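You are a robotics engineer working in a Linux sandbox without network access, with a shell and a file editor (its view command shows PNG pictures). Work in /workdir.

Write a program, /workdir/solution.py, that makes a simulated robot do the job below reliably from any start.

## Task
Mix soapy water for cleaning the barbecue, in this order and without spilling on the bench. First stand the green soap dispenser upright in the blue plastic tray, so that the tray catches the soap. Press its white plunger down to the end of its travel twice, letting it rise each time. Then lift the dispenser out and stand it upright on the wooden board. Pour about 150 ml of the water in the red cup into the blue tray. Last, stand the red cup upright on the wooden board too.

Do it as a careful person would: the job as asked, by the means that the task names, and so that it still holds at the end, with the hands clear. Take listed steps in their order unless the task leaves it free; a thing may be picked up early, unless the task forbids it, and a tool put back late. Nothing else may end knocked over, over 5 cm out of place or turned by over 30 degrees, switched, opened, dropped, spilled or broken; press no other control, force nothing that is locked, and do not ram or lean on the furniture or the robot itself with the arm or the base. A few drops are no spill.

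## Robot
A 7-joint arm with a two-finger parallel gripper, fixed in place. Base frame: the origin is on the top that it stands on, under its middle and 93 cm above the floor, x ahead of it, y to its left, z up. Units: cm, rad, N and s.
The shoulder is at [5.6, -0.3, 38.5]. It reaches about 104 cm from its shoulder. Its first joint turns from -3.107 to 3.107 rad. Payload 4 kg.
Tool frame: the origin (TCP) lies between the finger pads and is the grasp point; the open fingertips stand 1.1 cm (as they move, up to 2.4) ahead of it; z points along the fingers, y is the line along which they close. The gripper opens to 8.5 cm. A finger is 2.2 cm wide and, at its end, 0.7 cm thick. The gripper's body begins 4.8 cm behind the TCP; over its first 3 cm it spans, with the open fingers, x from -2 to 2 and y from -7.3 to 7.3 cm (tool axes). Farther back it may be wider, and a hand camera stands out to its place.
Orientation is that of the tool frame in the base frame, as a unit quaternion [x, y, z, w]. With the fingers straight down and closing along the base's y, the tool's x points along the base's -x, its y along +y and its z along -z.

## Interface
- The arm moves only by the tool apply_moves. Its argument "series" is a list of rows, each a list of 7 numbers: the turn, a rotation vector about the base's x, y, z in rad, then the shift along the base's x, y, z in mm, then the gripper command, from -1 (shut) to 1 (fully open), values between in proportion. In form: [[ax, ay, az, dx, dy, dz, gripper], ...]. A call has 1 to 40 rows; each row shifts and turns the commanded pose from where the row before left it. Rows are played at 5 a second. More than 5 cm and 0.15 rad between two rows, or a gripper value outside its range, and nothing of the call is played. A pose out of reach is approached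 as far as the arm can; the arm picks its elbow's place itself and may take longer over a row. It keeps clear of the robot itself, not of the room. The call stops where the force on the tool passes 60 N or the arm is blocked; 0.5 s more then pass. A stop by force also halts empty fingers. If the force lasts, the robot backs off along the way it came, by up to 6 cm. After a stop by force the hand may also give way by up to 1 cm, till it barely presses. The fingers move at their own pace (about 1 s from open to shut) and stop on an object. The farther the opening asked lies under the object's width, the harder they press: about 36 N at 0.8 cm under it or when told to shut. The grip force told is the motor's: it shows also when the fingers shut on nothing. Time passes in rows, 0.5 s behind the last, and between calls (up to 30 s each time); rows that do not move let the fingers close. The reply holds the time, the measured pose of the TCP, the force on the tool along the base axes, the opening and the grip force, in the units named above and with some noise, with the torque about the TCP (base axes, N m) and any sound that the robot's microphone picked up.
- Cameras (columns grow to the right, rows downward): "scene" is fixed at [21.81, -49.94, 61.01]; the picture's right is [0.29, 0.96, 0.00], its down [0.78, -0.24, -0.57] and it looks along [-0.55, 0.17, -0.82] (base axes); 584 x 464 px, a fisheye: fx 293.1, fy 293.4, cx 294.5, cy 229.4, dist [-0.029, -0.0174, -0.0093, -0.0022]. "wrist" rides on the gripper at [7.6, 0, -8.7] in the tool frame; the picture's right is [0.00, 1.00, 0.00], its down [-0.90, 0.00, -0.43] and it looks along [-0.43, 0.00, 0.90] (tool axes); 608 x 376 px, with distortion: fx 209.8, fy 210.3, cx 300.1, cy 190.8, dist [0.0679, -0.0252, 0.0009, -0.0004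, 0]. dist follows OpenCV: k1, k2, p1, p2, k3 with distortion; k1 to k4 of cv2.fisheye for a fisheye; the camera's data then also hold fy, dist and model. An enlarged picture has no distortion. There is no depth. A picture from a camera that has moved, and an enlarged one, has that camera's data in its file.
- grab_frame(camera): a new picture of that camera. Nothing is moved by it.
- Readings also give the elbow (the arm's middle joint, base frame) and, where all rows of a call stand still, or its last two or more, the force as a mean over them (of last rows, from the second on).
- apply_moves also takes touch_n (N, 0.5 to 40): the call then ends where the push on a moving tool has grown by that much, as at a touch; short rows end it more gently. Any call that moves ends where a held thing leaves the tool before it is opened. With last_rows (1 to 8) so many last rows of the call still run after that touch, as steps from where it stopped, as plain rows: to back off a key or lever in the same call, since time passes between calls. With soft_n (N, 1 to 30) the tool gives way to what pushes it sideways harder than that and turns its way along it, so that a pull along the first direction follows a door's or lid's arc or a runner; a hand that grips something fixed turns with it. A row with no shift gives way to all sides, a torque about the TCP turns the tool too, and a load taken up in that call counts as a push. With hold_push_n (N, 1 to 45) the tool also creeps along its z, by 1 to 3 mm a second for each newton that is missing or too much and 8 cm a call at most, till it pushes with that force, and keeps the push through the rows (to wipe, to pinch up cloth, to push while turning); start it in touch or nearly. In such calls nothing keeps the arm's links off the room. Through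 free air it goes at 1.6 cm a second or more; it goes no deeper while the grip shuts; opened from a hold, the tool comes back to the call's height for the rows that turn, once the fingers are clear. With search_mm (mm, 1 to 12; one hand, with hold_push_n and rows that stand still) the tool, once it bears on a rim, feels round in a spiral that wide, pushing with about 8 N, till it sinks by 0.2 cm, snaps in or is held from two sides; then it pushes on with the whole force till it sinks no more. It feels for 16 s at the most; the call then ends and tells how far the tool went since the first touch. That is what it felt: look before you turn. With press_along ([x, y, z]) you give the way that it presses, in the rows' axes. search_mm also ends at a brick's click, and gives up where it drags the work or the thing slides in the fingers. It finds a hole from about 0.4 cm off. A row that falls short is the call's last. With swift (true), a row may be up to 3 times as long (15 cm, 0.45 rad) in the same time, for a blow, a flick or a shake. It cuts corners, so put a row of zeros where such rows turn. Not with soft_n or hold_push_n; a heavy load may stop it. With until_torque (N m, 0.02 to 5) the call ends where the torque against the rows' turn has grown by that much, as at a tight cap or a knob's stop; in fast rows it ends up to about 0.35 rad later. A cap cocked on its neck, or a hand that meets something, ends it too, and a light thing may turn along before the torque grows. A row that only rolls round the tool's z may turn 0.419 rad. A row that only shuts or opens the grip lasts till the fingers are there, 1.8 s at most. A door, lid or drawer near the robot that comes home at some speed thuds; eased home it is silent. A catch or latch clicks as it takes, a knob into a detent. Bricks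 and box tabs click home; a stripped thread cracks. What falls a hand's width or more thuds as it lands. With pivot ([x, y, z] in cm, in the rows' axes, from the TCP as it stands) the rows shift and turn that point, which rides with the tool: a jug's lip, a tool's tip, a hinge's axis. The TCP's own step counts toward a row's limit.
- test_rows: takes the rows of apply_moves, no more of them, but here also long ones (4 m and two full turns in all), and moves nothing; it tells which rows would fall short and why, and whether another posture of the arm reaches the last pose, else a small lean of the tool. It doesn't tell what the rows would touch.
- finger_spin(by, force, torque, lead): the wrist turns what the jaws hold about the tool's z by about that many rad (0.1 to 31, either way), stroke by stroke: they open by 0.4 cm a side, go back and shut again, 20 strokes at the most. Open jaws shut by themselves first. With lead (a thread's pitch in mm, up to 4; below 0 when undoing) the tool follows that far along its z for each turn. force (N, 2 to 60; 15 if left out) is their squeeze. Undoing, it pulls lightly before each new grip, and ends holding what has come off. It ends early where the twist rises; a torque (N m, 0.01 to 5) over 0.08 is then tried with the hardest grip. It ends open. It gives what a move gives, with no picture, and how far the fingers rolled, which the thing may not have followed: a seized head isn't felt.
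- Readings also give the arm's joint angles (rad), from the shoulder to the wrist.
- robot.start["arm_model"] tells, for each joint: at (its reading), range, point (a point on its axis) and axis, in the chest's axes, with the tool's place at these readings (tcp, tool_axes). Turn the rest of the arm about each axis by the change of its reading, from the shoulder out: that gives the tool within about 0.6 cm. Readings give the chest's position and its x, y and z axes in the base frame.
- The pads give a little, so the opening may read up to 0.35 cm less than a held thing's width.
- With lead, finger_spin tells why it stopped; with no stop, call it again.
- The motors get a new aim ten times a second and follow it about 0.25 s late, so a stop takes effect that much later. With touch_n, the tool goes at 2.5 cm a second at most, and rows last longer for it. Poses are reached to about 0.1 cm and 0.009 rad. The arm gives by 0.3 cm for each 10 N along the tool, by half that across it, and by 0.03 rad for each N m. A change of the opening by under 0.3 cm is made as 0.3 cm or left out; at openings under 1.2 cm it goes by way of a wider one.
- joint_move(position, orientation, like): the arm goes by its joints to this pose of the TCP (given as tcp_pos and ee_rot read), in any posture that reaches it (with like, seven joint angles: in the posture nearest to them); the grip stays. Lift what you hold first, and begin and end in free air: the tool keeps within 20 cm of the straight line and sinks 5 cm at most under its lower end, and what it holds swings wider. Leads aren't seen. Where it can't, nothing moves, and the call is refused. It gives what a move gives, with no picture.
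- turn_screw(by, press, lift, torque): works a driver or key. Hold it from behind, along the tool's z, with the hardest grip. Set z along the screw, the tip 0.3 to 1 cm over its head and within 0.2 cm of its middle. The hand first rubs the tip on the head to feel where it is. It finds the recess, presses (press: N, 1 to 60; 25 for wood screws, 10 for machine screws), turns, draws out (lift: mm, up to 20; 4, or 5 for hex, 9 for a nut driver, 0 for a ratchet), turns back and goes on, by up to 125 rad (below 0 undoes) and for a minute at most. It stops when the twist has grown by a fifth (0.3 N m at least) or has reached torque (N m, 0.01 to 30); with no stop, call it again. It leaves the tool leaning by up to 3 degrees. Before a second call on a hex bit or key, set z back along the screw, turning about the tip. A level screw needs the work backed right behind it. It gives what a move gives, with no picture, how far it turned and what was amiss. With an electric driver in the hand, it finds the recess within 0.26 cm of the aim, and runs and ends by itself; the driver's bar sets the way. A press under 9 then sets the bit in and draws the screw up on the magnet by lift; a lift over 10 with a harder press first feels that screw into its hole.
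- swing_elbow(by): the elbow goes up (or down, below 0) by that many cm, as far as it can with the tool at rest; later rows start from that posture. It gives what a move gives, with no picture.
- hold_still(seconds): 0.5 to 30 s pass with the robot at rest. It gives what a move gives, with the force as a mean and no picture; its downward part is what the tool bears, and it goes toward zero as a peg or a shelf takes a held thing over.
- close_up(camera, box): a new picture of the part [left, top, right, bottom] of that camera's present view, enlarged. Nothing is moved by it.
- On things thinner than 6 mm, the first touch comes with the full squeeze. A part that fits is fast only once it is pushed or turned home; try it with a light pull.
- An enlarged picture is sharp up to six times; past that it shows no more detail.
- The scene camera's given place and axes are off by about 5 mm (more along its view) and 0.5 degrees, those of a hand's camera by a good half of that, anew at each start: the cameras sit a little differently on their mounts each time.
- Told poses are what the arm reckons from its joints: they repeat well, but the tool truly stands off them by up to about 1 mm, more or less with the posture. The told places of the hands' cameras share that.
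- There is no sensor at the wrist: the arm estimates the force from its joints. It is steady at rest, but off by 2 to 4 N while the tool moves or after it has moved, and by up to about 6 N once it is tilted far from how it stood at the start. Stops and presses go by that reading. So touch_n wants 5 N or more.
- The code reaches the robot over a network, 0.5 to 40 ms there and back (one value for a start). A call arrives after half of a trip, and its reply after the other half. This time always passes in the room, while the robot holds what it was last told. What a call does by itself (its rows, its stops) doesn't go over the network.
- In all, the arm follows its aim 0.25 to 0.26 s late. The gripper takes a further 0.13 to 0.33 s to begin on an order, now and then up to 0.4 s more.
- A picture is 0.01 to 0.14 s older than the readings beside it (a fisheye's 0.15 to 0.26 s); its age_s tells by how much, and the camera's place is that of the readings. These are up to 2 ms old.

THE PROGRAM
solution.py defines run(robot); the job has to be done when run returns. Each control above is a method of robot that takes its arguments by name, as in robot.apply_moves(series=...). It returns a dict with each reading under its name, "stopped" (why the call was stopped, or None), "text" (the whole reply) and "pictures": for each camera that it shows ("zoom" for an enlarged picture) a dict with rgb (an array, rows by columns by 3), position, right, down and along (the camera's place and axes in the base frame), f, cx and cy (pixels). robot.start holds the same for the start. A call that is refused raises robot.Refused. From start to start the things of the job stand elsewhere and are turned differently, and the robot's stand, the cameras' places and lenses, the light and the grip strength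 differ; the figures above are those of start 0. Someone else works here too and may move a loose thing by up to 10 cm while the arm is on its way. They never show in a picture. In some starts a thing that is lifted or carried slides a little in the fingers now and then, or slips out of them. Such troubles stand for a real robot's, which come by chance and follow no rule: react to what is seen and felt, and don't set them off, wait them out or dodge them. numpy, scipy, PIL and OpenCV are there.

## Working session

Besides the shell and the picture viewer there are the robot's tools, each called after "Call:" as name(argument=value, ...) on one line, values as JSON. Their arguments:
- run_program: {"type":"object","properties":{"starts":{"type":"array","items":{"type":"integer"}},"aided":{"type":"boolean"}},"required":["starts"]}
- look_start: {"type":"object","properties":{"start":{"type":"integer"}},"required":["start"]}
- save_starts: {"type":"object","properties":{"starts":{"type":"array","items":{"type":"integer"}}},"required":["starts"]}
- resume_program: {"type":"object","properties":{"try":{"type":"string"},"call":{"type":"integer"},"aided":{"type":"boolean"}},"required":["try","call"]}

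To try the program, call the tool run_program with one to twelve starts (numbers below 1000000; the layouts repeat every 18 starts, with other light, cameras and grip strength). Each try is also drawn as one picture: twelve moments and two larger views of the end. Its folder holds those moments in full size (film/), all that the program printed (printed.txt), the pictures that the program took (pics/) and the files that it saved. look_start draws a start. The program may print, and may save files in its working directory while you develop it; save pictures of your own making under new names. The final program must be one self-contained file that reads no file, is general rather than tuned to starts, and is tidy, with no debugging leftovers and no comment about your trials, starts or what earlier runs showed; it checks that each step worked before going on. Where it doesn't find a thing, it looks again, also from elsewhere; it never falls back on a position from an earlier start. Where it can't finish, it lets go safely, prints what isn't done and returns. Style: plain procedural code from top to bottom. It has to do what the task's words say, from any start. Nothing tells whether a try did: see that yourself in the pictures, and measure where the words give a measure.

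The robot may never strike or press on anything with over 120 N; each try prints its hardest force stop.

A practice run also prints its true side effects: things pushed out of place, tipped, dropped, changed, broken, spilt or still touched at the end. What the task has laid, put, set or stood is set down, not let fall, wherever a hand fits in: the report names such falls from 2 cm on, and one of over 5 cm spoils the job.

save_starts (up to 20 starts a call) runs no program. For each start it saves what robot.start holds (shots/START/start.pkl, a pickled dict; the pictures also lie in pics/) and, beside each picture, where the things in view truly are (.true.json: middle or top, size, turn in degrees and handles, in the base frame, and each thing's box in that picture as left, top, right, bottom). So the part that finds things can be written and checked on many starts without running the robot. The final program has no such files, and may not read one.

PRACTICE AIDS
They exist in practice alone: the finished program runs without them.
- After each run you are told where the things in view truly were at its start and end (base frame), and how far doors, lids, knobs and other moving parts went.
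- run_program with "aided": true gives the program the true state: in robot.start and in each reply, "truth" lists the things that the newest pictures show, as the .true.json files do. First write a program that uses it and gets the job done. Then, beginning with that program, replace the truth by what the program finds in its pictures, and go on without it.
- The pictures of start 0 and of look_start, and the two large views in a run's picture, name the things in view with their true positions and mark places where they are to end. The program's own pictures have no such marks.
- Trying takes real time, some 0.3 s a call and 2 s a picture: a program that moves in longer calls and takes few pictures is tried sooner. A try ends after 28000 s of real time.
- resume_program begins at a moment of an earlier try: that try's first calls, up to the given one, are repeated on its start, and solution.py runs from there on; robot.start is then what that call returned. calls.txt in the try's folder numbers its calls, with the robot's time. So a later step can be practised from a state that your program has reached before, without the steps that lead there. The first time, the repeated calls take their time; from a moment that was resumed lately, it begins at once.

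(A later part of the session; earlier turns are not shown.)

```bash
cd /workdir && cat parts/10_head.py parts/50_task.py
```

```text
"""Mix soapy water: dispenser into the tray, two pumps, dispenser onto the board,
150 ml from the cup into the tray, cup onto the board.  Units: cm, rad, N, ml.

The state of the work is kept in one dict, `job`.  The place of a thing is
[x, y, z of its foot, turn]; the dispenser's turn is the direction of its spout.
"""
import cv2
import numpy as np
from scipy.spatial.distance import cdist
from scipy.spatial.transform import Rotation

UP = np.array([0.0, 0.0, 1.0])
AROUND = np.array([(np.cos(a), np.sin(a), 0.0) for a in np.radians(np.arange(3.75, 360, 7.5))])
POUR_ML = 150.0

# Shapes, as slices: height, half length, half width, radius of the corners.
SHAPES = {
    "bench": [(0.0, 82.5, 25.0, 0.5)],
    "board": [(0.0, 18.0, 12.5, 1.0), (2.2, 18.0, 12.5, 1.0)],
    "tray": [(0.0, 9.7, 6.6, 1.5), (5.05, 10.8, 7.8, 1.9), (5.8, 10.8, 7.8, 1.9)],
    "dispenser": [(0.0, 3.6, 3.6, 3.6), (0.6, 3.7, 3.7, 3.7), (9.9, 3.7, 3.7, 3.7), (12.3, 1.8, 1.8, 1.8)],
    "cup": [(0.0, 2.8, 2.8, 2.8), (10.0, 3.7, 3.7, 3.7)],
    "bottle": [(8.5, 3.4, 2.3, 2.3), (11.0, 3.95, 2.3, 2.3), (13.5, 3.5, 2.2, 2.2), (19.0, 1.3, 1.3, 1.3)],
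}
# Near its foot a glossy thing takes on the colour of what it stands on; between these heights it does not.
CLEAR_HEIGHTS = {"tray": (4.5, 7.0), "dispenser": (4.0, 11.6), "cup": (3.0, 11.0), "bottle": (9.2, 18.7)}
TURN_STEPS = {"bench": 1.5, "board": 6, "tray": 6, "bottle": 30}  # degrees between the turns that are tried
PLUNGER_TOP, PLUNGER_TRAVEL = 17.6, 1.3
SPOUT_LENGTH, SPOUT_HEIGHT = 8.3, 16.8
BALANCE = 6.0  # the height of the dispenser's middle
CUP_HEIGHT, CUP_MOUTH = 10.0, 3.56
CUP_INSIDE = ([0.4, CUP_HEIGHT], [2.71, CUP_MOUTH])  # heights and radii
OVER_THE_LIP = 17.0  # ml that stand higher than the lip when the flow stops
MOST_TILT = 1.45

# What the arm keeps clear of, as upright blocks: offset along the turn, half length, half width, radius, height.
BLOCKS = {
    "bench": [(0.0, 82.5, 25.0, 0.5, 0.3)],
    "unknown": [(0.0, 82.5, 25.0, 0.5, 23.5)],
    "board": [(0.0, 18.0, 12.5, 1.0, 2.5)],
    "tray": [(0.0, 11.1, 8.1, 1.9, 5.9)],
    "dispenser": [(0.0, 4.4, 4.4, 4.4, 12.0), (3.5, 5.8, 2.2, 2.2, 18.2)],
    "cup": [(0.0, 4.3, 4.3, 4.3, 10.5)],
    "bottle": [(0.0, 5.0, 5.0, 5.0, 23.5)],
}
# The robot's own plate, column and mast, and the blind spot behind the mast:
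# x, y, turn, half length, half width, radius, height.
STAND = [(0.0, 4.5, 0.0, 11.5, 17.5, 1.0, 10.5), (6.0, 0.0, 0.0, 7.0, 7.0, 7.0, 45.0),
         (-6.5, 17.0, 0.0, 4.0, 4.0, 4.0, 95.0), (-17.0, 12.0, 0.0, 7.0, 9.0, 6.0, 23.5)]
# The hand as balls in the tool frame: x, y, z, radius.
HAND = np.array([(0, 4.6, 0, 1.2), (0, -4.6, 0, 1.2), (0, 5.2, -3, 1.7), (0, -5.2, -3, 1.7), (0, 5.2, -6.3, 2.2),
                 (0, -5.2, -6.3, 2.2), (0, 0, -11.5, 4.1), (0, 0, -15.5, 4.2), (0, 0, -20, 4.4), (0, 0, -25.5, 4.6),
                 (8.1, 0, -10, 2.0), (5.3, 0, -11.5, 1.2), (6, 2.6, -15.6, 2.3), (6, -2.6, -15.6, 2.3),
                 (-4, 0, -10.2, 2.6)])
PAD = ([-0.98, 0.98], [4.25, 5.03], [-2.5, 1.04])  # an open finger's end, as bounds in x, y and z
FINGERTIP = np.array([-1.1, 0.0, 2.3])  # the lower edge of the shut fingers' ends
# A carried thing as balls in its own frame.
LOADS = {
    "dispenser": [(2, 0, 2, 2.4), (-2, 0, 2, 2.4), (0, 2, 2, 2.4), (0, -2, 2, 2.4), (0, 0, 7.5, 4.3), (0, 0, 12.5, 2.4),
                  (0, 0, 16.4, 2.0), (2.8, 0, 16.7, 1.3), (5.2, 0, 16.7, 1.3), (7.6, 0, 16.3, 1.5)],
    "cup": [(0, 0, 2.5, 3.6), (0, 0, 8.5, 4.2)],
}
# Joint angles between which straight moves keep the arm's posture.
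EASY_LOW = np.array([-2.85, -2.0, -2.7, 0.17, -2.7, -1.85, -2.7])
EASY_HIGH = np.array([2.15, 2.0, 2.7, 2.35, 2.7, 1.85, 2.7])
WEIGHTS = {None: 0.0, "dispenser": 5.5, "cup": 2.8}
MOST_TORQUE = 34.3  # N m that the shoulder lifts
BLOCKED = 50.0  # the cost from which a posture or a path is not used

CAMERA = np.array([7.6, 0.0, -8.7])  # the hand camera in the tool frame
CAMERA_ALONG, CAMERA_DOWN = np.array([-0.43, 0.0, 0.9]), np.array([-0.9, 0.0, -0.43])
# The least quality of fit at which a thing counts as seen.
SEEN = {"tray": 0.55, "board": 0.2, "dispenser": 0.38, "cup": 0.48, "bottle": 0.3}

HEADINGS = np.radians(np.arange(0, 360, 10.0))
GRIP_DIPS = {"dispenser": np.radians([17, 22, 27, 33, 42, 48]), "cup": np.radians([16, 23, 30, 38])}
GRIP_HEIGHT = {"dispenser": 7.6, "cup": 7.2}
GRIP_WIDTH = {"dispenser": 7.45, "cup": 7.05}
LEAST_WIDTH = {"dispenser": 6.9, "cup": 5.8}  # at a smaller opening the thing is no longer in the fingers
GRIP_SHORT = 0.3  # the TCP stays this far short of a thing's axis
STAND_OFF = 12.0
# For each support: the height at which things stand on it, and how far they are lifted to clear it.
SUPPORTS = {"tray": (0.4, 8.5), "board": (2.2, 4.5), "bench": (0.0, 5.5)}
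OPEN, SHUT = 1.0, -1.0


# ---------------------------------------------------------------- ways to take and to set down

def steepness(dip):
    """From 0 to 1 for the steep grips that are kept for cramped places; they lie up to 1 cm higher on the thing."""
    return ramp(np.asarray(dip), 0.67, 0.8)


def grip_track(name, foot, heading, dip, support, held=None):
    """Poses from the stand-off in to the grip on a standing thing, and from there straight up."""
    tool = facing(heading, dip)
    height = GRIP_HEIGHT[name] + steepness(dip)[..., None]
    grip = foot - tool @ held["foot"] if held else foot + height * UP - GRIP_SHORT * level(heading)
    back, up = np.array([[1, 0.6, 0.3, 0, 0], [0, 0, 0, 0, 1]])[..., None]
    tool = tool[..., None, :, :]
    return grip[..., None, :] - STAND_OFF * back * tool[..., 2] + SUPPORTS[support][1] * up * UP, tool


def spout_cost(turn, dip):
    """Cost of how near the hand comes to the plunger and the spout, turned that far from the hand's heading."""
    tcp, tool = grip_track("dispenser", np.zeros(3), -turn, dip, "bench")
    hand = tcp[:, 3, None] + HAND[:, :3] @ tool[:, 0].swapaxes(-1, -2)
    top = np.array(LOADS["dispenser"])[6:]
    gap = (np.linalg.norm(hand[:, :, None] - top[:, :3], axis=-1) - HAND[:, 3:] - top[:, 3]).min((1, 2))
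    # Over the fingers or the hand, the spout would catch if the dispenser slipped.
    catching = np.interp(np.abs(wrapped(turn)), [1.0, 1.5, 2.1], [0.0, 1.0, 7.0])
    return 1.5 * ramp(gap, 2.5, 0) ** 2 + BLOCKED * (gap < 0) + catching + 2.5 * steepness(dip)


def taking_ways(job, name):
    """Ways to grip a standing thing from the side.  A grip is told by its dip and by the thing's turn in the hand."""
    place = job["things"][name]
    dip, heading = combinations(GRIP_DIPS[name], HEADINGS)
    turn = place[3] - heading
    extra = spout_cost(turn, dip) if name == "dispenser" else 0 * dip
    tcp, tool = grip_track(name, place[:3], heading, dip, support_at(job, place))
    return stances(job, tcp, tool, extra, name, dip=dip, turn=turn, heading=heading)


def tray_ways(job, name, dips, turns):
    """Ways to stand the dispenser in the tray, its spout over the tray's longer part, for each grip."""
    tray = job["things"]["tray"]
    dip, turn, axis, askew = combinations(np.unique(dips), np.unique(turns), tray[3] + np.array([0, np.pi]),
                                          np.radians([-40, -28, -14, 0, 14, 28, 40]))
    foot = tray[:3] - 3.2 * level(axis) - 1.2 * np.sin(askew)[:, None] * level(axis + np.pi / 2)
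    foot = foot + SUPPORTS["tray"][0] * UP
    tcp, tool = grip_track(name, foot, axis + askew - turn, dip, "tray", job["held"])
    return stances(job, tcp[:, ::-1], tool, 4 * askew ** 2, name, dip=dip, turn=turn, foot=foot)


def board_ways(job, name, dips, turns=None):
    """Ways to stand a thing well within the board, where it lies on the bench, and apart from the other thing."""
    things = job["things"]
    dip, x, y, heading = combinations(np.unique(dips), [-11.0, -5.5, 0.0, 5.5, 11.0], [-5.5, 0.0, 5.5],
                                      HEADINGS[::1 if np.size(dips) == 1 else 2])
    foot = things["board"][:3] + np.column_stack([x, y, 0 * x + SUPPORTS["board"][0]]) @ spin(UP, things["board"][3]).T
    edge = outside(*local(things["bench"], foot)[:, :2].T, *SHAPES["bench"][0][1:])
    extra = 0.3 * (x / 11) ** 2 + 0.4 * (y / 5.5) ** 2 + 2 * ramp(edge, -9, -3) + BLOCKED * (edge > -3)
    if name == "cup" and "dispenser" in things:
        room = outside(*(local(things["dispenser"], foot)[:, :2] - [2, 0]).T, 6, 4, 4)
        extra = extra + ramp(room, 12, 6) + BLOCKED * (room < 6)
    elif name == "dispenser" and job["held"]:
        extra = extra + hindrance(job, foot, heading + job["held"]["turn"])
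    tcp, tool = grip_track(name, foot, heading, dip, "board", job["held"])
    return stances(job, tcp[:, ::-1], tool, extra, name, dip=dip, foot=foot)


def bench_ways(job):
    """Ways to stand the held thing on a free part of the bench."""
    things, held = job["things"], job["held"]
    x, y, heading = combinations(np.arange(-75, 76, 6.0), [-14.0, -7.0, 0.0, 7.0, 14.0], HEADINGS[::3])
    foot = things["bench"][:3] + np.column_stack([x, y, 0 * x]) @ spin(UP, things["bench"][3]).T
    extra = 0.03 * np.linalg.norm(foot - job["tcp"], axis=1)
    extra += BLOCKED * (outside(foot[:, 0] - STAND[0][0], foot[:, 1] - STAND[0][1], *STAND[0][3:6]) < 6)
    for name in set(things) - {"bench"}:
        extra += BLOCKED * (outside(*local(things[name], foot)[:, :2].T, *BLOCKS[name][0][1:4]) < 6)
    tcp, tool = grip_track(held["name"], foot, heading, held["dip"] + 0 * x, "bench", held)
    return stances(job, tcp[:, ::-1], tool, extra, held["name"], foot=foot)


def hindrance(job, foot, turn):
    """The cost of standing the cup on the board later, with the dispenser at each of these places."""
    cup = sorted_ways(board_ways(dict(job, held=None), "cup", GRIP_DIPS["cup"][:2]), 1500)
    cost = 0.0
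    for point in (foot, foot + 0.7 * SPOUT_LENGTH * level(turn)):
        for back in (0, 8, 16, 24):
            room = cdist(point[:, :2], (cup["tcp"][:, 1] - back * cup["tool"][:, 1, :, 2])[:, :2])
            cost = np.maximum(cost, ramp(room, 18, 13) + 10 * ramp(room, 13, 8))
    return (cup["cost"] + cost).min(1, initial=BLOCKED / 2)


# ---------------------------------------------------------------- taking and setting down

def let_go(job, distance=STAND_OFF):
    """Open the fingers, note where the held thing is left and draw back from it."""
    held, job["held"] = job["held"], None
    if held:
        heading = np.arctan2(job["tool"][1, 2], job["tool"][0, 2])
        place = np.append(job["tcp"] + job["tool"] @ held["foot"], heading + held["turn"])
        place[2] = SUPPORTS[support_at(job, place)][0]
        job["things"][held["name"]] = place
    set_grip(job, OPEN)
    glide(job, job["tcp"] - distance * job["tool"][:, 2], job["tool"], 1.5)


def close_in(job, name, way):
    """From the stand-off, look at a thing, close in on it and grip it.  Returns whether it is in the fingers."""
    for step in (1, 3):
        moved = settled_look(job, name)
        if moved is None or moved > 1.8:
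            return False
        tcp, tool = grip_track(name, job["things"][name][:3], way["heading"], way["dip"], "bench")
        if glide(job, tcp[step], tool[0], 0.5, touch_n=6):
            return False
    set_grip(job, squeeze(name))
    return abs(job["width"] - GRIP_WIDTH[name]) < 0.6


def lift(job, height, way):
    """Lift the held thing's foot to a height.  Returns whether it is seen there.

    At the end of its reach the arm has to draw the thing nearer before it can lift it.
    """
    held, tool = job["held"], way["tool"][0]
    nearer = 3 * max(shoulder_torque(job["arm"], job["q"], held["name"]) - MOST_TORQUE, 0)
    top = height - (tool @ held["foot"])[2]
    for _ in range(4):
        if nearer:
            glide(job, job["tcp"] + UP - nearer * level(way["heading"]), tool, 0.6)
        if not slipped_out(job):
            glide(job, np.append(job["tcp"][:2], top), tool, 1.0)
        if slipped_out(job) or job["tcp"][2] > top - 0.8:
            break
        nearer = 2.0
    return not slipped_out(job) and look_at_load(job) > height - 1.5


def take(job, name, next_ways):
    """Pick a thing up, with a grip that suits the ways that come next.  Returns whether it is held."""
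    if not inspect(job, name):
        survey(job, [picture(job, "scene"), picture(job)])
        return False
    ways = taking_ways(job, name)
    way = travel(job, chained(ways, next_ways(job, name, ways["dip"], ways["turn"])))
    if way is None:
        raise RuntimeError(f"found no way to the {name}")
    if not close_in(job, name, way):
        let_go(job, (job["tcp"] - way["tcp"][0]) @ job["tool"][:, 2])
        return False
    place = job["things"].pop(name)
    job["held"] = {"name": name, "dip": way["dip"], "turn": way["turn"], "axes": job["tool"].T @ spin(UP, place[3]),
                   "foot": (place[:3] - job["tcp"]) @ job["tool"], "upright": True}
    height = place[2] + SUPPORTS[support_at(job, place)][1]
    if lift(job, height, way):
        return True
    lower(job, np.append((job["tcp"] + job["tool"] @ job["held"]["foot"])[:2], place[2]), way["tool"][0])
    let_go(job)
    return False


def lower(job, foot, tool):
    """Lower the held thing till it stands with its foot at a place.  Returns whether it does."""
    if slipped_out(job):
        return False
    look_at_load(job)
    tcp = foot - tool @ job["held"]["foot"]
    glide(job, np.append(tcp[:2], job["tcp"][2]), tool, 0.5)
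    if job["tcp"][2] > tcp[2] + 2.5:
        glide(job, tcp + 2.0 * UP, tool, 0.5, touch_n=8)
    # The force reading drifts while the arm moves, so a touch counts once the thing is low enough or goes no lower.
    for _ in range(6):
        before = job["tcp"][2]
        if slipped_out(job) or not glide(job, tcp - 2.0 * UP, tool, 0.25, touch_n=6) or slipped_out(job):
            return False
        if job["tcp"][2] < tcp[2] + 0.1:
            return True
        if before - job["tcp"][2] < 0.3:
            return look_at_load(job) < foot[2] + 1.2
    return False


def carry(job, support, next_ways):
    """Carry the held thing to the start of a way at a support, looking whether the support is still in its place.

    Returns that way, or None if the thing has slipped out of the fingers.
    """
    held = job["held"]
    shift = scene_shift(job, support, picture(job, "scene"))
    for _ in range(4):
        ways = next_ways(job, held["name"], held["dip"], held["turn"])
        if (shift is None or shift > 1.2) and glimpse(job, support, ways):
            look_at_load(job)
            ways = next_ways(job, held["name"], held["dip"], held["turn"])
        way = travel(job, ways)
        if slipped_out(job):
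            let_go(job, 8.0)
            return None
        if way is None:
            break
        shift = scene_shift(job, support, picture(job, "scene"))
        if shift is None or shift < 2.0:
            return way
    raise RuntimeError(f"could not bring the {held['name']} to the {support}")


def stands_on(job, name, support):
    """Whether a thing is seen upright and well within its support; in the tray, with its spout over it too."""
    if not inspect(job, name):
        return False
    if update_things(job, job["view"], support) is None and not inspect(job, support):
        raise RuntimeError(f"did not see the {support}")
    place, under = job["things"][name], job["things"][support]
    margins = [(place[:3], 3.0)] + [(place[:3] + SPOUT_LENGTH * level(place[3]), 0.7)] * (support == "tray")
    return all(outside(*local(under, point)[:2], *SHAPES[support][0][1:]) < -margin for point, margin in margins)


def put_down(job):
    """Stand a held thing on a free part of the bench, or failing that right below, and let go of it."""
    if job["held"] and not slipped_out(job):
        way = travel(job, bench_ways(job))
        if way is None or not lower(job, way["foot"], way["tool"][1]):
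            glide(job, job["tcp"] * [1, 1, 0] + 5 * UP, job["tool"], 0.4, touch_n=8)
    if job["held"]:
        let_go(job)


def stand(job, name, support):
    """See to it that a thing stands on the board or in the tray."""
    next_ways = tray_ways if support == "tray" else board_ways
    for attempt in range(8):
        if attempt and name == "dispenser" and not job["held"]:
            set_upright(job)
        way = carry(job, support, next_ways) if job["held"] or take(job, name, next_ways) else None
        if way is None:
            continue
        if lower(job, way["foot"], way["tool"][1]):
            let_go(job)
            if stands_on(job, name, support):
                return
        elif slipped_out(job):
            let_go(job)
        else:
            glide(job, way["tcp"][0], way["tool"][0], 1.0)
            job["scene"].pop(support, None)
    raise RuntimeError(f"could not stand the {name} on the {support}")


# ---------------------------------------------------------------- pumping

def press_track(job, heading, dip, heights):
    """Poses that hold the lower edge of the shut fingertips at heights over the middle of the plunger."""
    tool = facing(heading, dip)[..., None, :, :]
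    top = job["things"]["dispenser"][:3] + PLUNGER_TOP * UP
    return top + np.outer(heights, UP) - tool @ FINGERTIP, tool


def stroke(job, way):
    """Press the plunger till it sinks no more, then let it rise.  Returns whether it went its whole travel."""
    (above, top, pressed), (tool,) = press_track(job, way["heading"], way["dip"], [3.0, 0.0, -PLUNGER_TRAVEL])
    glide(job, above, tool, 1.0)
    wait(job, 0.5)
    rest, at_end = job["force"][2], False
    if not glide(job, pressed, tool, 0.3):
        for _ in range(14):
            before = job["tcp"][2]
            noted(job, job["robot"].apply_moves(series=[[0, 0, 0, 0, 0, dz, job["grip"]] for dz in (-2, 0, 0)]))
            push, depth = job["force"][2] - rest, top[2] - job["tcp"][2]
            at_end = push > 16 and before - job["tcp"][2] < 0.06 and abs(depth - PLUNGER_TRAVEL) < 0.6
            if at_end or push > 30 or depth > PLUNGER_TRAVEL + 0.8:
                break
    glide(job, above, tool, 0.5)
    wait(job, 2.0)
    return at_end


def pump(job):
    """Press the plunger down to the end of its travel twice."""
    strokes = 0
    for _ in range(4):
        heading, dip = combinations(HEADINGS, np.radians([55.0, 70.0, 85.0]))
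        tcp, tool = press_track(job, heading, dip, [12.0, 6.0, 0.0, -2.0])
        way = travel(job, stances(job, tcp, tool, ramp(dip, 1.5, 0.9), "dispenser", heading=heading, dip=dip))
        if way is None:
            break
        moved = settled_look(job, "dispenser")
        if moved is None or moved > 1.8:
            if not stands_on(job, "dispenser", "tray"):
                stand(job, "dispenser", "tray")
            continue
        set_grip(job, SHUT)
        while strokes < 2 and stroke(job, way):
            strokes += 1
        glide(job, way["tcp"][0], way["tool"][0])
        set_grip(job, OPEN)
        if strokes == 2:
            return
    raise RuntimeError(f"pressed the plunger {strokes} of 2 times")
```

```bash
cd /workdir && cat parts/55_upright.py parts/60_pour.py parts/90_run.py
```

```text
# ---------------------------------------------------------------- a toppled dispenser

def axes_about(axis):
    """A thing's axes with its z along the given axis and its x as far down as can be."""
    down = axis[2] * axis - UP + 1e-6 * np.roll(axis, 1)
    down /= np.linalg.norm(down)
    return np.column_stack([down, np.cross(axis, down), axis])


def toppled_fit(views, middle, axis, steps, turn_too=True):
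    """The dispenser's middle and axis, refined by its outline in several pictures, and the fit's quality."""
    body = corners("dispenser", np.zeros(4)) - BALANCE * UP
    for step, turning in zip(*combinations(steps, range(1 + turn_too))):
        axes, edges, effects = axes_about(axis), [], []
        for view in views:
            points, normals = hull_outline(view, middle + body @ axes.T)
            edges.append(edges_across(view, likeness(view, "dispenser"), points, normals, step)
                         * in_sight(view, points)[:, None])
            effects.append(np.cross(points - middle, normals) @ axes[:, :2] / BALANCE if turning else normals)
        motion, quality = best_motion(np.vstack(edges), np.vstack(effects))
        if turning:
            axis = Rotation.from_rotvec(axes[:, :2] @ motion * step / BALANCE).apply(axis)
        else:
            middle = middle + step * motion
    return middle, axis, quality


def toppled_pose(views, near):
    """The middle and the axis of the dispenser, however it lies near a place, and the fit's quality."""
    x, y, z = combinations(near[0] + np.arange(-25, 26), near[1] + np.arange(-25, 26), np.arange(3.5, 10))
    points = np.stack([x, y, z], -1)[None]
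    green = sum(sampled(view, cv2.GaussianBlur(likeness(view, "dispenser"), (0, 0), 9), points) for view in views)
    heading, rise = combinations(HEADINGS[::3], [0.0, 0.55, 1.1, 1.55])
    fits = [toppled_fit(views, points[0, green.argmax()] + 0.8 * axis, axis, [0.3])
            for axis in np.cos(rise)[:, None] * level(heading) + np.sin(rise)[:, None] * UP]
    fits = [toppled_fit(views, *fit[:2], [0.2, 0.15, 0.1, 0.1]) for fit in sorted(fits, key=lambda fit: -fit[2])[:8]]
    white = [np.mean([sampled(view, likeness(view, "white"), (middle + (SPOUT_HEIGHT - BALANCE) * axis)[None, None])
                      for view in views]) for middle, axis, _ in fits]
    return fits[np.argmax([fit[2] + 0.15 * head for fit, head in zip(fits, white)])]


def righting_ways(job, middle, axis):
    """Ways to grip the toppled dispenser at its middle, with the hand camera toward its head, and to lift it."""
    dip, roll = combinations(GRIP_DIPS["dispenser"][:4], HEADINGS)
    tool = (axes_about(axis) @ facing(roll, dip))[:, None]
    back, up = np.array([[1, 0.5, 0, 0], [0, 0, 0, 12]])[..., None]
    tcp = middle - STAND_OFF * back * tool[..., 2] + up * UP
    if support_at(job, middle) == "tray":
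        job = dict(job, things={name: place for name, place in job["things"].items() if name != "tray"})
    return stances(job, tcp, tool, 4 * np.abs(tool[:, 0, 2, 1]) + 3 * np.abs(dip - 0.45), "dispenser", dip=dip)


def right_it(job, middle, axis):
    """Take the toppled dispenser, swing it upright and stand it on the bench."""
    way = travel(job, righting_ways(job, middle, axis))
    if way is None:
        raise RuntimeError("found no way to the toppled dispenser")
    middle, axis, _ = toppled_fit([picture(job)], middle, axis, [0.15, 0.06], turn_too=False)
    tool = way["tool"][0]
    if not glide(job, middle - STAND_OFF * tool[:, 2], tool, 0.5) and not glide(job, middle, tool, 0.5, touch_n=8):
        set_grip(job, squeeze("dispenser"))
    if abs(job["width"] - GRIP_WIDTH["dispenser"]) > 0.5:
        let_go(job)
        return
    axes = facing(0.0, way["dip"]).T
    job["held"] = {"name": "dispenser", "dip": way["dip"], "turn": 0.0, "axes": axes, "foot": -BALANCE * axes[:, 2],
                   "upright": False}
    del job["things"]["dispenser"]
    glide(job, way["tcp"][-1], tool, 1.0)
    put_down(job)


def set_upright(job):
    """Look from several sides at the dispenser, which may have fallen, and see to it that it stands."""
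    for _ in range(4):
        near, views = job["things"]["dispenser"][:3], []
        for _ in range(3):
            if go_and_see(job, near + 4 * UP, [38.0, 46.0], [view["position"] for view in views]):
                views.append(picture(job))
        middle, axis, quality = toppled_pose(views, near) if len(views) > 1 else (near, UP, 0.0)
        if quality < 0.3:
            survey(job, [picture(job, "scene"), picture(job)])
            continue
        for name in ("tray", "board"):
            update_things(job, views[-1], name)
        foot = SUPPORTS[support_at(job, middle)][0]
        job["things"]["dispenser"] = np.array([*middle[:2], foot, job["things"]["dispenser"][3]])
        place, quality = located(views, "dispenser", middle, 4, foot, lambda place: True)
        if axis[2] > 0.98 or (quality > 0.55 and spout_turn(views, place)[1] > 0.4):
            return
        right_it(job, middle, axis)
    raise RuntimeError("could not set the toppled dispenser upright")


# ---------------------------------------------------------------- pouring

def water_kept(lip, tilt):
    """The ml in the cup under a level plane that meets its wall at a height, for tilts of the cup."""
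    z = np.linspace(*CUP_INSIDE[0], 400)
    radius = np.interp(z, *CUP_INSIDE)
    chord = (np.interp(lip, *CUP_INSIDE) - (lip - z) / np.tan(np.maximum(tilt, 1e-6))[..., None]) / radius
    angle = 2 * np.arccos(np.clip(chord, -1, 1))
    return (radius ** 2 * (angle - np.sin(angle)) / 2).mean(-1) * (z[-1] - z[0])


def seen_level(view, foot, axes):
    """The height at which the grey water meets the cup's red wall, and how clear that edge is."""
    heights = np.arange(0.6, 9.5, 0.04)
    ring = (np.interp(heights, *CUP_INSIDE) - 0.06)[:, None, None] * AROUND
    edge = ring + (heights[:, None] - ring @ axes[2] / axes[2, 2])[..., None] * UP
    eye = (view["position"] - foot) @ axes
    at_mouth = eye + (edge - eye) * (CUP_HEIGHT - eye[2]) / (edge[..., 2:] - eye[2])
    seen = np.linalg.norm(at_mouth[..., :2], axis=-1) < CUP_MOUTH - 0.3
    inner, outer = (sampled(view, likeness(view, "water"), foot + (edge + s * AROUND) @ axes.T) for s in (-0.08, 0.08))
    score = ((inner - outer) * seen).sum(1) / (seen.sum(1) + 3)
    return heights[score.argmax()], score.max()


def cup_reading(view, rim, axes):
    """How well a cup with these axes fits the picture, the water's height in it, that edge's clarity and the axes."""
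    foot, quality = held_foot(view, "cup", rim - CUP_HEIGHT * axes[:, 2], axes)
    return quality, *seen_level(view, foot, axes), axes


def water_in_cup(job, way):
    """The ml of water that the hand camera sees in the held cup, or None, and the cup's lean the way it will tip."""
    ahead, left = level(way["heading"]), level(way["heading"] + np.pi / 2)
    for _ in range(3):
        wait(job, 1.5)
        if slipped_out(job):
            break
        look_at_load(job)
        axes = job["tool"] @ job["held"]["axes"]
        rim = job["tcp"] + job["tool"] @ job["held"]["foot"] + CUP_HEIGHT * axes[:, 2]
        u, v, _ = project(job["view"], rim - axes[:, 2])
        box = np.clip([u - 130, v - 110, u + 130, v + 110], 0, 2 * job["view"]["rgb"].shape[1::-1]).astype(int)
        view = as_view(job, job["robot"].close_up(camera="wrist", box=box.tolist())["pictures"]["zoom"], True)
        for hinge, degrees in ((left, range(-14, 19, 2)), (ahead, range(-5, 6)), (left, range(-3, 4))):
            readings = [cup_reading(view, rim, spin(hinge, lean) @ axes) for lean in np.radians(degrees)]
            quality, height, clarity, axes = max(readings, key=lambda reading: 3 * reading[0] + reading[2])
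        if quality > 0.5 and clarity > 0.08:
            lean = np.arcsin(axes[:, 2] @ level(way["heading"] + way["side"]))
            # A lean of a degree or two is within the noise of the fit.
            return float(water_kept(height, 0.0)), lean * ramp(abs(lean), 0.04, 0.08)
    return None, 0.0


def pour_track(job, heading, side, dip, rim, tilts):
    """Poses that tip the cup about its lip, low over the middle of the tray.

    It tips toward `side` of the hand's heading; `rim` is the middle of its mouth in the tool frame.
    """
    upright, way = facing(-side, dip), heading + side
    tool = spin(UP, way)[..., None, :, :] @ spin([0, 1, 0], tilts) @ upright[..., None, :, :]
    lip = rim + CUP_MOUTH * upright[..., 0, :]
    over = job["things"]["tray"][:3] - 1.5 * level(way)[..., None, :] + np.outer(8 + CUP_HEIGHT * np.cos(tilts), UP)
    return over - (tool @ lip[..., None, :, None])[..., 0], tool


def pouring_ways(job, name, dips, turns=None):
    """Ways to pour into the tray and to go on to the board, for each dip of the grip."""
    dip, heading, side = combinations(np.unique(dips), HEADINGS, np.radians([-90, -45, 0, 45, 90]))
    rim = np.array([GRIP_SHORT, 0, CUP_HEIGHT - GRIP_HEIGHT[name]]) @ facing(0.0, dip)
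    tcp, tool = pour_track(job, heading, side, dip, rim, np.linspace(0, MOST_TILT, 8))
    crosswise = np.abs(np.sin(heading + side - job["things"]["tray"][3]))
    ways = stances(job, tcp, tool, 0.4 * crosswise, name, dip=dip, heading=heading, side=side)
    return chained(ways, board_ways(job, name, dips))


def tip(job, way, tilt):
    """Tip the cup over the tray, let the water run till it stops, and right the cup again.  Returns whether it did."""
    held = job["held"]
    rim = held["foot"] + CUP_HEIGHT * held["axes"][:, 2]
    tcp, tool = pour_track(job, way["heading"], way["side"], held["dip"], rim, np.linspace(0, tilt, 36))
    tipped = not glide(job, tcp[0], tool[0]) and not play(job, tcp[1:], tool[1:])
    if tipped:
        wait(job, 3.0)
    back = np.linalg.norm(tool - job["tool"], axis=(1, 2)).argmin()
    play(job, tcp[:back + 1:2][::-1], tool[:back + 1:2][::-1])
    return tipped


def pour(job):
    """Pour from the cup into the tray, measuring by the water's level before and after."""
    tilts, full, poured = np.linspace(MOST_TILT, 0, 150), None, False
    for _ in range(6):
        way = carry(job, "tray", pouring_ways) if job["held"] or take(job, "cup", pouring_ways) else None
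        left, lean = water_in_cup(job, way) if way else (None, 0.0)
        full, surplus = full or left, OVER_THE_LIP
        for _ in range(4):
            if left is None or full - left > POUR_ML - 12:
                break
            tilt = np.interp(full - POUR_ML - surplus, water_kept(CUP_HEIGHT, tilts), tilts) - lean
            poured = tip(job, way, tilt) or poured
            earlier, (left, lean) = lean, water_in_cup(job, way)
            if left is not None:
                surplus = min(left - water_kept(CUP_HEIGHT, tilt + min(lean, earlier)), surplus + 10)
        if left is not None and full - left > POUR_ML - 12:
            print(f"Poured about {full - left:.0f} of {full:.0f} ml.")
            return
        if poured:
            print("Poured by the cup's tilt; the level afterwards did not confirm the amount.")
            return
    raise RuntimeError("could not measure out the water")


# ---------------------------------------------------------------- the job

def run(robot):
    job = {"robot": robot, "arm": arm_model(robot.start), "things": {}, "scene": {}, "held": None, "grip": OPEN,
           "camera_shift": np.zeros(3), "dice": np.random.default_rng(0)}
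    noted(job, robot.start)
    pictures = robot.start["pictures"]
    to_do = ["stand the dispenser in the tray", "press its plunger twice", "stand the dispenser on the board",
             "pour the water into the tray", "stand the cup on the board"]
    try:
        survey(job, [as_view(job, pictures["scene"], False), as_view(job, pictures["wrist"], True)])
        stand(job, "dispenser", "tray")
        to_do.pop(0)
        pump(job)
        to_do.pop(0)
        stand(job, "dispenser", "board")
        to_do.pop(0)
        pour(job)
        to_do.pop(0)
        stand(job, "cup", "board")
        to_do = ["leave the dispenser standing on the board"]
        if not stands_on(job, "dispenser", "board"):
            stand(job, "dispenser", "board")
        print("All steps are done.")
    except (RuntimeError, robot.Refused) as trouble:
        put_down(job)
        print(f"Stopped: {trouble}. Not done: {'; '.join(to_do)}.")
```

```bash
cd /workdir && cat parts/20_kin.py
```

```text
# ---------------------------------------------------------------- geometry

def spin(axis, angle):
    """Rotation matrices about one unit axis."""
    cross = np.cross(np.eye(3), axis)
    angle = np.asarray(angle, float)[..., None, None]
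    return np.eye(3) + np.sin(angle) * cross + (1 - np.cos(angle)) * (cross @ cross)


def level(heading):
    """Level unit vectors."""
    return np.stack([np.cos(heading), np.sin(heading), np.zeros_like(heading)], -1)


def facing(heading, dip):
    """Tool axes: the fingers point along the heading and dip below level, the camera is on top."""
    return spin(UP, heading) @ spin([0, 1, 0], dip) @ np.array([[0.0, 0, 1], [0, -1, 0], [1, 0, 0]])


def wrapped(angle):
    return (angle + np.pi) % (2 * np.pi) - np.pi


def ramp(x, low, high):
    return np.clip((x - low) / (high - low), 0, 1)


def combinations(*values):
    """Every combination of the given values, as one flat array for each."""
    return [grid.ravel() for grid in np.meshgrid(*values, indexing="ij")]


def local(place, points):
    """Points in the frame of a thing."""
    return (points - place[:3]) @ spin(UP, place[3])


def outside(x, y, length, width, radius):
    """Signed distance from a rounded rectangle with the given half sides."""
    x, y = np.abs(x) - length + radius, np.abs(y) - width + radius
    return np.hypot(np.maximum(x, 0), np.maximum(y, 0)) + np.minimum(np.maximum(x, y), 0) - radius


# ---------------------------------------------------------------- the arm's joints

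def arm_model(start):
    model, chest = start["arm_model"], np.array(start["chest position"])
    axis = np.array(model["axis"], float)
    tool = Rotation.from_matrix(np.array(model["tool_axes"]).T).as_matrix()
    return {"at": np.array(model["at"]), "range": np.array(model["range"]), "point": model["point"] + chest,
            "axis": axis / np.linalg.norm(axis, axis=1, keepdims=True), "tcp": model["tcp"] + chest, "tool": tool}


def chain(arm, q):
    """The joints' points and axes, the TCP and the tool axes for arrays of joint angles."""
    turn, shift = np.tile(np.eye(3), q.shape[:-1] + (1, 1)), np.zeros(q.shape[:-1] + (3,))
    points, axes = [], []
    for i in range(7):
        points.append(turn @ arm["point"][i] + shift)
        axes.append(turn @ arm["axis"][i])
        turn = turn @ spin(arm["axis"][i], q[..., i] - arm["at"][i])
        shift = points[i] - turn @ arm["point"][i]
    return np.stack(points, -2), np.stack(axes, -2), turn @ arm["tcp"] + shift, turn @ arm["tool"]


def least_motion(effects, miss):
    """The smallest joint motion that makes up a miss, from each joint's effect on it."""
    square = effects.swapaxes(-1, -2) @ effects + 1e-5 * np.eye(miss.shape[-1])
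    return (effects @ np.linalg.solve(square, miss[..., None]))[..., 0]


def follow(arm, q, tcp, tool, rounds):
    """Joint angles after a short straight move to a pose, and whether the pose is reached."""
    for _ in range(rounds):
        points, axes, at, held = chain(arm, q)
        miss = np.concatenate([(tcp - at) / 100, np.cross(held, tool, axis=-2).sum(-1) / 2], -1)
        effects = np.concatenate([np.cross(axes, at[..., None, :] - points) / 100, axes], -1)
        q = q + np.clip(least_motion(effects, miss), -0.4, 0.4)
    return q, np.abs(miss).max(-1) < 0.003


def postures(arm, tcp, tool):
    """Rough joint angles for each pose, with the elbow swung to either side and the wrist bent either way."""
    shoulder, elbow, wrist = arm["point"][1::2]
    upper, fore, hand = (np.linalg.norm(v) for v in (elbow - shoulder, wrist - elbow, arm["tcp"] - wrist))
    q3, side = combinations([-1.3, -0.9, -0.45, 0, 0.45, 0.9, 1.3], [-1, 1])
    x, y, z = (tcp - hand * tool[:, :, 2] - (arm["point"][0] * [1, 1, 0] + shoulder * UP)).T[:, :, None]
    q4 = np.arccos(np.clip((x * x + y * y + z * z - upper ** 2 - fore ** 2) / (2 * upper * fore), -1, 0.995))
    a, b, c = fore * np.sin(q4) * np.cos(q3), -fore * np.sin(q4) * np.sin(q3), upper + fore * np.cos(q4)
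    q2 = np.arccos(np.clip(z / np.hypot(a, c), -1, 1)) - np.arctan2(a, c)
    q1 = wrapped(np.arctan2(y, x) - np.arctan2(b, a * np.cos(q2) + c * np.sin(q2)))
    forearm = spin(UP, q1) @ spin([0, 1, 0], q2) @ spin(UP, -q3) @ spin([0, 1, 0], q4)
    rest = forearm.swapaxes(-1, -2) @ tool[:, None] * [-1, -1, 1]
    q5 = -np.arctan2(side * rest[..., 1, 2], side * rest[..., 0, 2])
    q6 = side * np.arccos(np.clip(rest[..., 2, 2], -1, 1))
    q7 = -np.arctan2(side * rest[..., 2, 1], -side * rest[..., 2, 0])
    return np.stack(np.broadcast_arrays(q1, q2, q3, q4, q5, q6, q7), -1)


def kept_upright(arm, q, up, height):
    """The nearest joint angles at which the tool-frame vector `up` points up and the TCP is at a height."""
    for _ in range(5):
        points, axes, tcp, tool = chain(arm, q)
        effects = np.append(axes[..., :2], np.cross(axes, tcp[..., None, :] - points)[..., 2:] / 50, -1)
        miss = np.append(np.cross(tool @ up, UP)[..., :2], (height - tcp[..., 2:]) / 50, -1)
        q = q + np.clip(least_motion(effects, miss), -0.5, 0.5)
    return q


def shoulder_torque(arm, q, name):
    """The torque on the shoulder from the weight of the arm and of a thing in the hand."""
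    points, axes, tcp, _ = chain(arm, q)
    masses = ((18.2, points[..., 3, :]), (20.1, points[..., 5, :]), (10.5 + WEIGHTS[name], tcp))
    levers = sum(weight * (place - points[..., 1, :]) for weight, place in masses)
    return np.abs(np.cross(levers, axes[..., 1, :])[..., 2]) / 100


# ---------------------------------------------------------------- keeping clear

def arm_balls(job, q):
    """Centres and radii of balls round the upper arm (the first five), forearm, hand and load."""
    points, axes, tcp, tool = chain(job["arm"], q)
    shoulder, elbow, wrist = points[..., 1, :], points[..., 3, :], points[..., 5, :]
    links = [shoulder + s * (elbow - shoulder) for s in (0.35, 0.55, 0.75)]
    links += [elbow + s * axes[..., 3, :] for s in (-3.2, 3.2)]
    links += [elbow + s * (wrist - elbow) for s in (0.25, 0.5, 0.75)]
    links += [wrist + s * axes[..., 5, :] for s in (-2.6, 2.6)]
    hand, held = HAND, job["held"]
    if held:
        load = np.array(LOADS[held["name"]])
        hand = np.vstack([HAND, np.column_stack([held["foot"] + load[:, :3] @ held["axes"].T, load[:, 3]])])
    centres = np.concatenate([np.stack(links, -2), tcp[..., None, :] + hand[:, :3] @ tool.swapaxes(-1, -2)], -2)
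    return centres, np.concatenate([[5.0] * 5, [4.6] * 3, [4.4] * 2, hand[:, 3]])


def bench_axes(job, points):
    """How far points lie along the bench and outward from its middle line, away from the robot, and from the nets.

    The nets hang above the bench's outer edge; with the robot on the middle line, either edge may be that one.
    """
    along, across, z = np.moveaxis(local(job["things"]["bench"], points), -1, 0)
    robot_across = local(job["things"]["bench"], job["arm"]["point"][0])[1]
    outward = np.abs(across) if abs(robot_across) < 5 else -np.sign(robot_across) * across
    return along, outward, outside(outward - 22.5, z - 167, 4.5, 100, 2)


def crowding(job, q, handled=None):
    """Costs of how near the arm comes to each thing but the handled one, to its own stand and to the room."""
    centres, radii = arm_balls(dict(job, held=None) if handled else job, q)
    x, y, z = np.moveaxis(centres.astype(np.float32), -1, 0)
    radii = radii.astype(np.float32)
    blocks = [(*(place[:2] + offset * level(place[3])[:2]), place[3], length, width, radius, place[2] + height)
              for name, place in job["things"].items() if name != handled
              for offset, length, width, radius, height in BLOCKS[name]]
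    gaps = []
    for number, block in enumerate(STAND + blocks):
        bx, by, turn, length, width, radius, top = map(float, block)
        cos, sin = float(np.cos(turn)), float(np.sin(turn))
        side = outside((x - bx) * cos + (y - by) * sin, (y - by) * cos - (x - bx) * sin, length, width, radius)
        gap = outside(np.maximum(side, -20) + 20, np.maximum(z - top, -20) + 20, 20, 20, 0) - radii
        gaps.append(gap[..., 5 if number < 2 else 0:].min(-1))
    apart = np.linalg.norm(centres[..., :3, None, :] - centres[..., None, 10:, :], axis=-1)
    gaps.append((apart - radii[10:]).min((-1, -2)) - 5.5)
    # Furniture stands at the bench's ends and corners.
    along, outward, from_nets = bench_axes(job, centres)
    for room in (82.0 - np.abs(along), 93.0 - z, from_nets,
                 outside(np.hypot(np.abs(along) - 85, outward - 52), np.maximum(z, 0), 24, 30, 10)):
        gaps.append((room - radii).min(-1))
    gaps = np.stack(gaps, -1)
    overhang = ramp((np.abs(outward) + radii).max(-1, keepdims=True), 28, 60)
    return np.append(ramp(gaps, 5, 0) ** 2 + BLOCKED * (gaps < 0) - 10 * np.minimum(gaps, 0), overhang, -1)


def strain(job, q, name):
    """Cost of bearing a thing so far out that the shoulder can hardly lift it."""
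    over = shoulder_torque(job["arm"], q, name) - MOST_TORQUE
    return ramp(over, -3, 0) ** 2 + 8 * np.maximum(over, 0)


def awkwardness(q):
    """Cost of joints near their ends and of a swung elbow."""
    room = np.minimum(q - EASY_LOW, EASY_HIGH - q)
    return (ramp(room, 0.35, 0) ** 2 + BLOCKED * (room < 0)).sum(-1) + 0.3 * np.abs(q[..., 2])


def sorted_ways(ways, count):
    order = np.argsort(ways["cost"])[:min(count, np.sum(ways["cost"] < BLOCKED))]
    return {key: values[order] for key, values in ways.items()}


def stances(job, tcp, tool, extra, handled=None, **labels):
    """Ways to run tracks of poses (track, step, ...) by straight moves, the cheapest first.

    Each way has its cost, its joint angles at the first pose, and its track's poses and labels.
    """
    tool = np.broadcast_to(tool, tcp.shape[:2] + (3, 3))
    borne = job["held"]["name"] if job["held"] else handled
    rough = postures(job["arm"], tcp[:, 0], tool[:, 0])
    usable = ((rough > EASY_LOW - 0.15) & (rough < EASY_HIGH + 0.15)).all(-1) & (extra < BLOCKED)[:, None]
    track, kind = np.nonzero(usable)
    first = q = rough[track, kind]
    cost = np.zeros(len(q))
    for step in range(tcp.shape[1]):
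        before = q
        q, reached = follow(job["arm"], q, tcp[track, step], tool[track, step], 4 if step == 0 else 3)
        first, jump = (q, 0.0) if step == 0 else (first, np.abs(q - before).max(-1))
        cost = np.maximum(cost, awkwardness(q) + crowding(job, q, handled).sum(-1) + strain(job, q, borne)
                          + 2 * ramp(jump, 0.3, 0.6))
        keep = reached & (cost < BLOCKED) & (jump < 0.6)
        track, first, q, cost = track[keep], first[keep], q[keep], cost[keep]
    ways = {key: values[track] for key, values in dict(labels, tcp=tcp, tool=tool).items()}
    return sorted_ways(dict(ways, cost=cost + extra[track], q=first), 4000)


def chained(ways, later):
    """Ways made dearer by the cheapest later way with the same grip, and by the joints' motion to it."""
    ways = sorted_ways(ways, 1200)
    onward = later["cost"] + 0.6 * cdist(ways["q"], later["q"])
    for key in {"dip", "turn"} & set(ways) & set(later):
        onward += BLOCKED * (ways[key][:, None] != later[key])
    return sorted_ways(dict(ways, cost=ways["cost"] + onward.min(1, initial=BLOCKED)), 1200)


def unsafe_to_carry(job, tcp):
    """Cost of holding a thing high, or elsewhere than over the free bench."""
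    edge = outside(*np.moveaxis(local(job["things"]["bench"], tcp), -1, 0)[:2], *SHAPES["bench"][0][1:])
    plate = outside(tcp[..., 0] - STAND[0][0], tcp[..., 1] - STAND[0][1], *STAND[0][3:6])
    return 3 * ramp(edge, -7, 3) ** 2 + 2 * ramp(plate, 7, 0) ** 2 + 4 * ramp(tcp[..., 2], 13, 33)


def judged_paths(job, goals, bends):
    """Joint-space paths from the present posture to goals, their faults and their costs.

    `bends` holds waves for the seven joints and for the height of a load; an upright load stays upright.
    """
    arm, held, steps = job["arm"], job["held"], np.linspace(0, 1, 33)[:, None]
    waves = np.sin(np.pi * steps * [1, 2, 3]) @ bends
    paths = job["q"] + steps * (goals[:, None] - job["q"]) + waves[..., :7]
    if held and held["upright"]:
        rise = chain(arm, goals)[2][:, None, 2:] - job["tcp"][2]
        paths = kept_upright(arm, paths, held["axes"][:, 2], job["tcp"][2] + steps * rise + 12 * waves[..., 7:])
    paths[:, 0], paths[:, -1] = job["q"], goals
    near = np.append(crowding(job, paths), strain(job, paths, held and held["name"])[..., None], -1)
    if held:
        _, _, tcp, tool = chain(arm, paths)
        leaning = BLOCKED * ramp(np.linalg.norm(tool @ held["axes"][:, 2] - UP, axis=-1), 0.06, 0.12)
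        near = np.append(near, np.stack([unsafe_to_carry(job, tcp), leaning * held["upright"]], -1), -1)
    # Nearness that the path begins or ends with is no fault of the path, as long as it fades.
    near = np.maximum(near - near[:, :1] * ramp(steps, 0.5, 0.1) - near[:, -1:] * ramp(steps, 0.5, 0.9), 0).sum(-1)
    beyond = np.maximum(arm["range"][:, 0] + 0.04 - paths, paths - arm["range"][:, 1] + 0.04)[:, 2:]
    hops = np.linalg.norm(np.diff(paths, axis=1), axis=-1)
    faults = near.max(1) + 4 * near.mean(1) + (BLOCKED * (beyond > 0) + 50 * np.maximum(beyond, 0)).max((1, 2))
    faults += BLOCKED * ramp(hops.max(1), 0.4, 0.6)
    return paths, faults, faults + (0.6 if held else 0.3) * hops.sum(1)


def route(job, goal):
    """The best path to a goal that a search among bent paths finds, and its faults."""
    mean, spread = np.zeros((3, 8)), np.outer([0.45, 0.2, 0.1], np.ones(8))
    best, best_faults, best_cost = None, np.inf, np.inf
    for attempt in range(14):
        bends = mean + spread * job["dice"].standard_normal((110, 3, 8)) if attempt else mean[None]
        paths, faults, cost = judged_paths(job, goal[None], bends)
        order = np.argsort(cost)
        if cost[order[0]] < best_cost:
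            best, best_faults, best_cost = paths[order[0]], faults[order[0]], cost[order[0]]
        if best_faults < 0.3 and attempt not in (1, 2, 3):
            break
        if attempt:
            mean, spread = bends[order[:12]].mean(0), 0.5 * spread + 0.6 * bends[order[:12]].std(0)
    return best, best_faults
```

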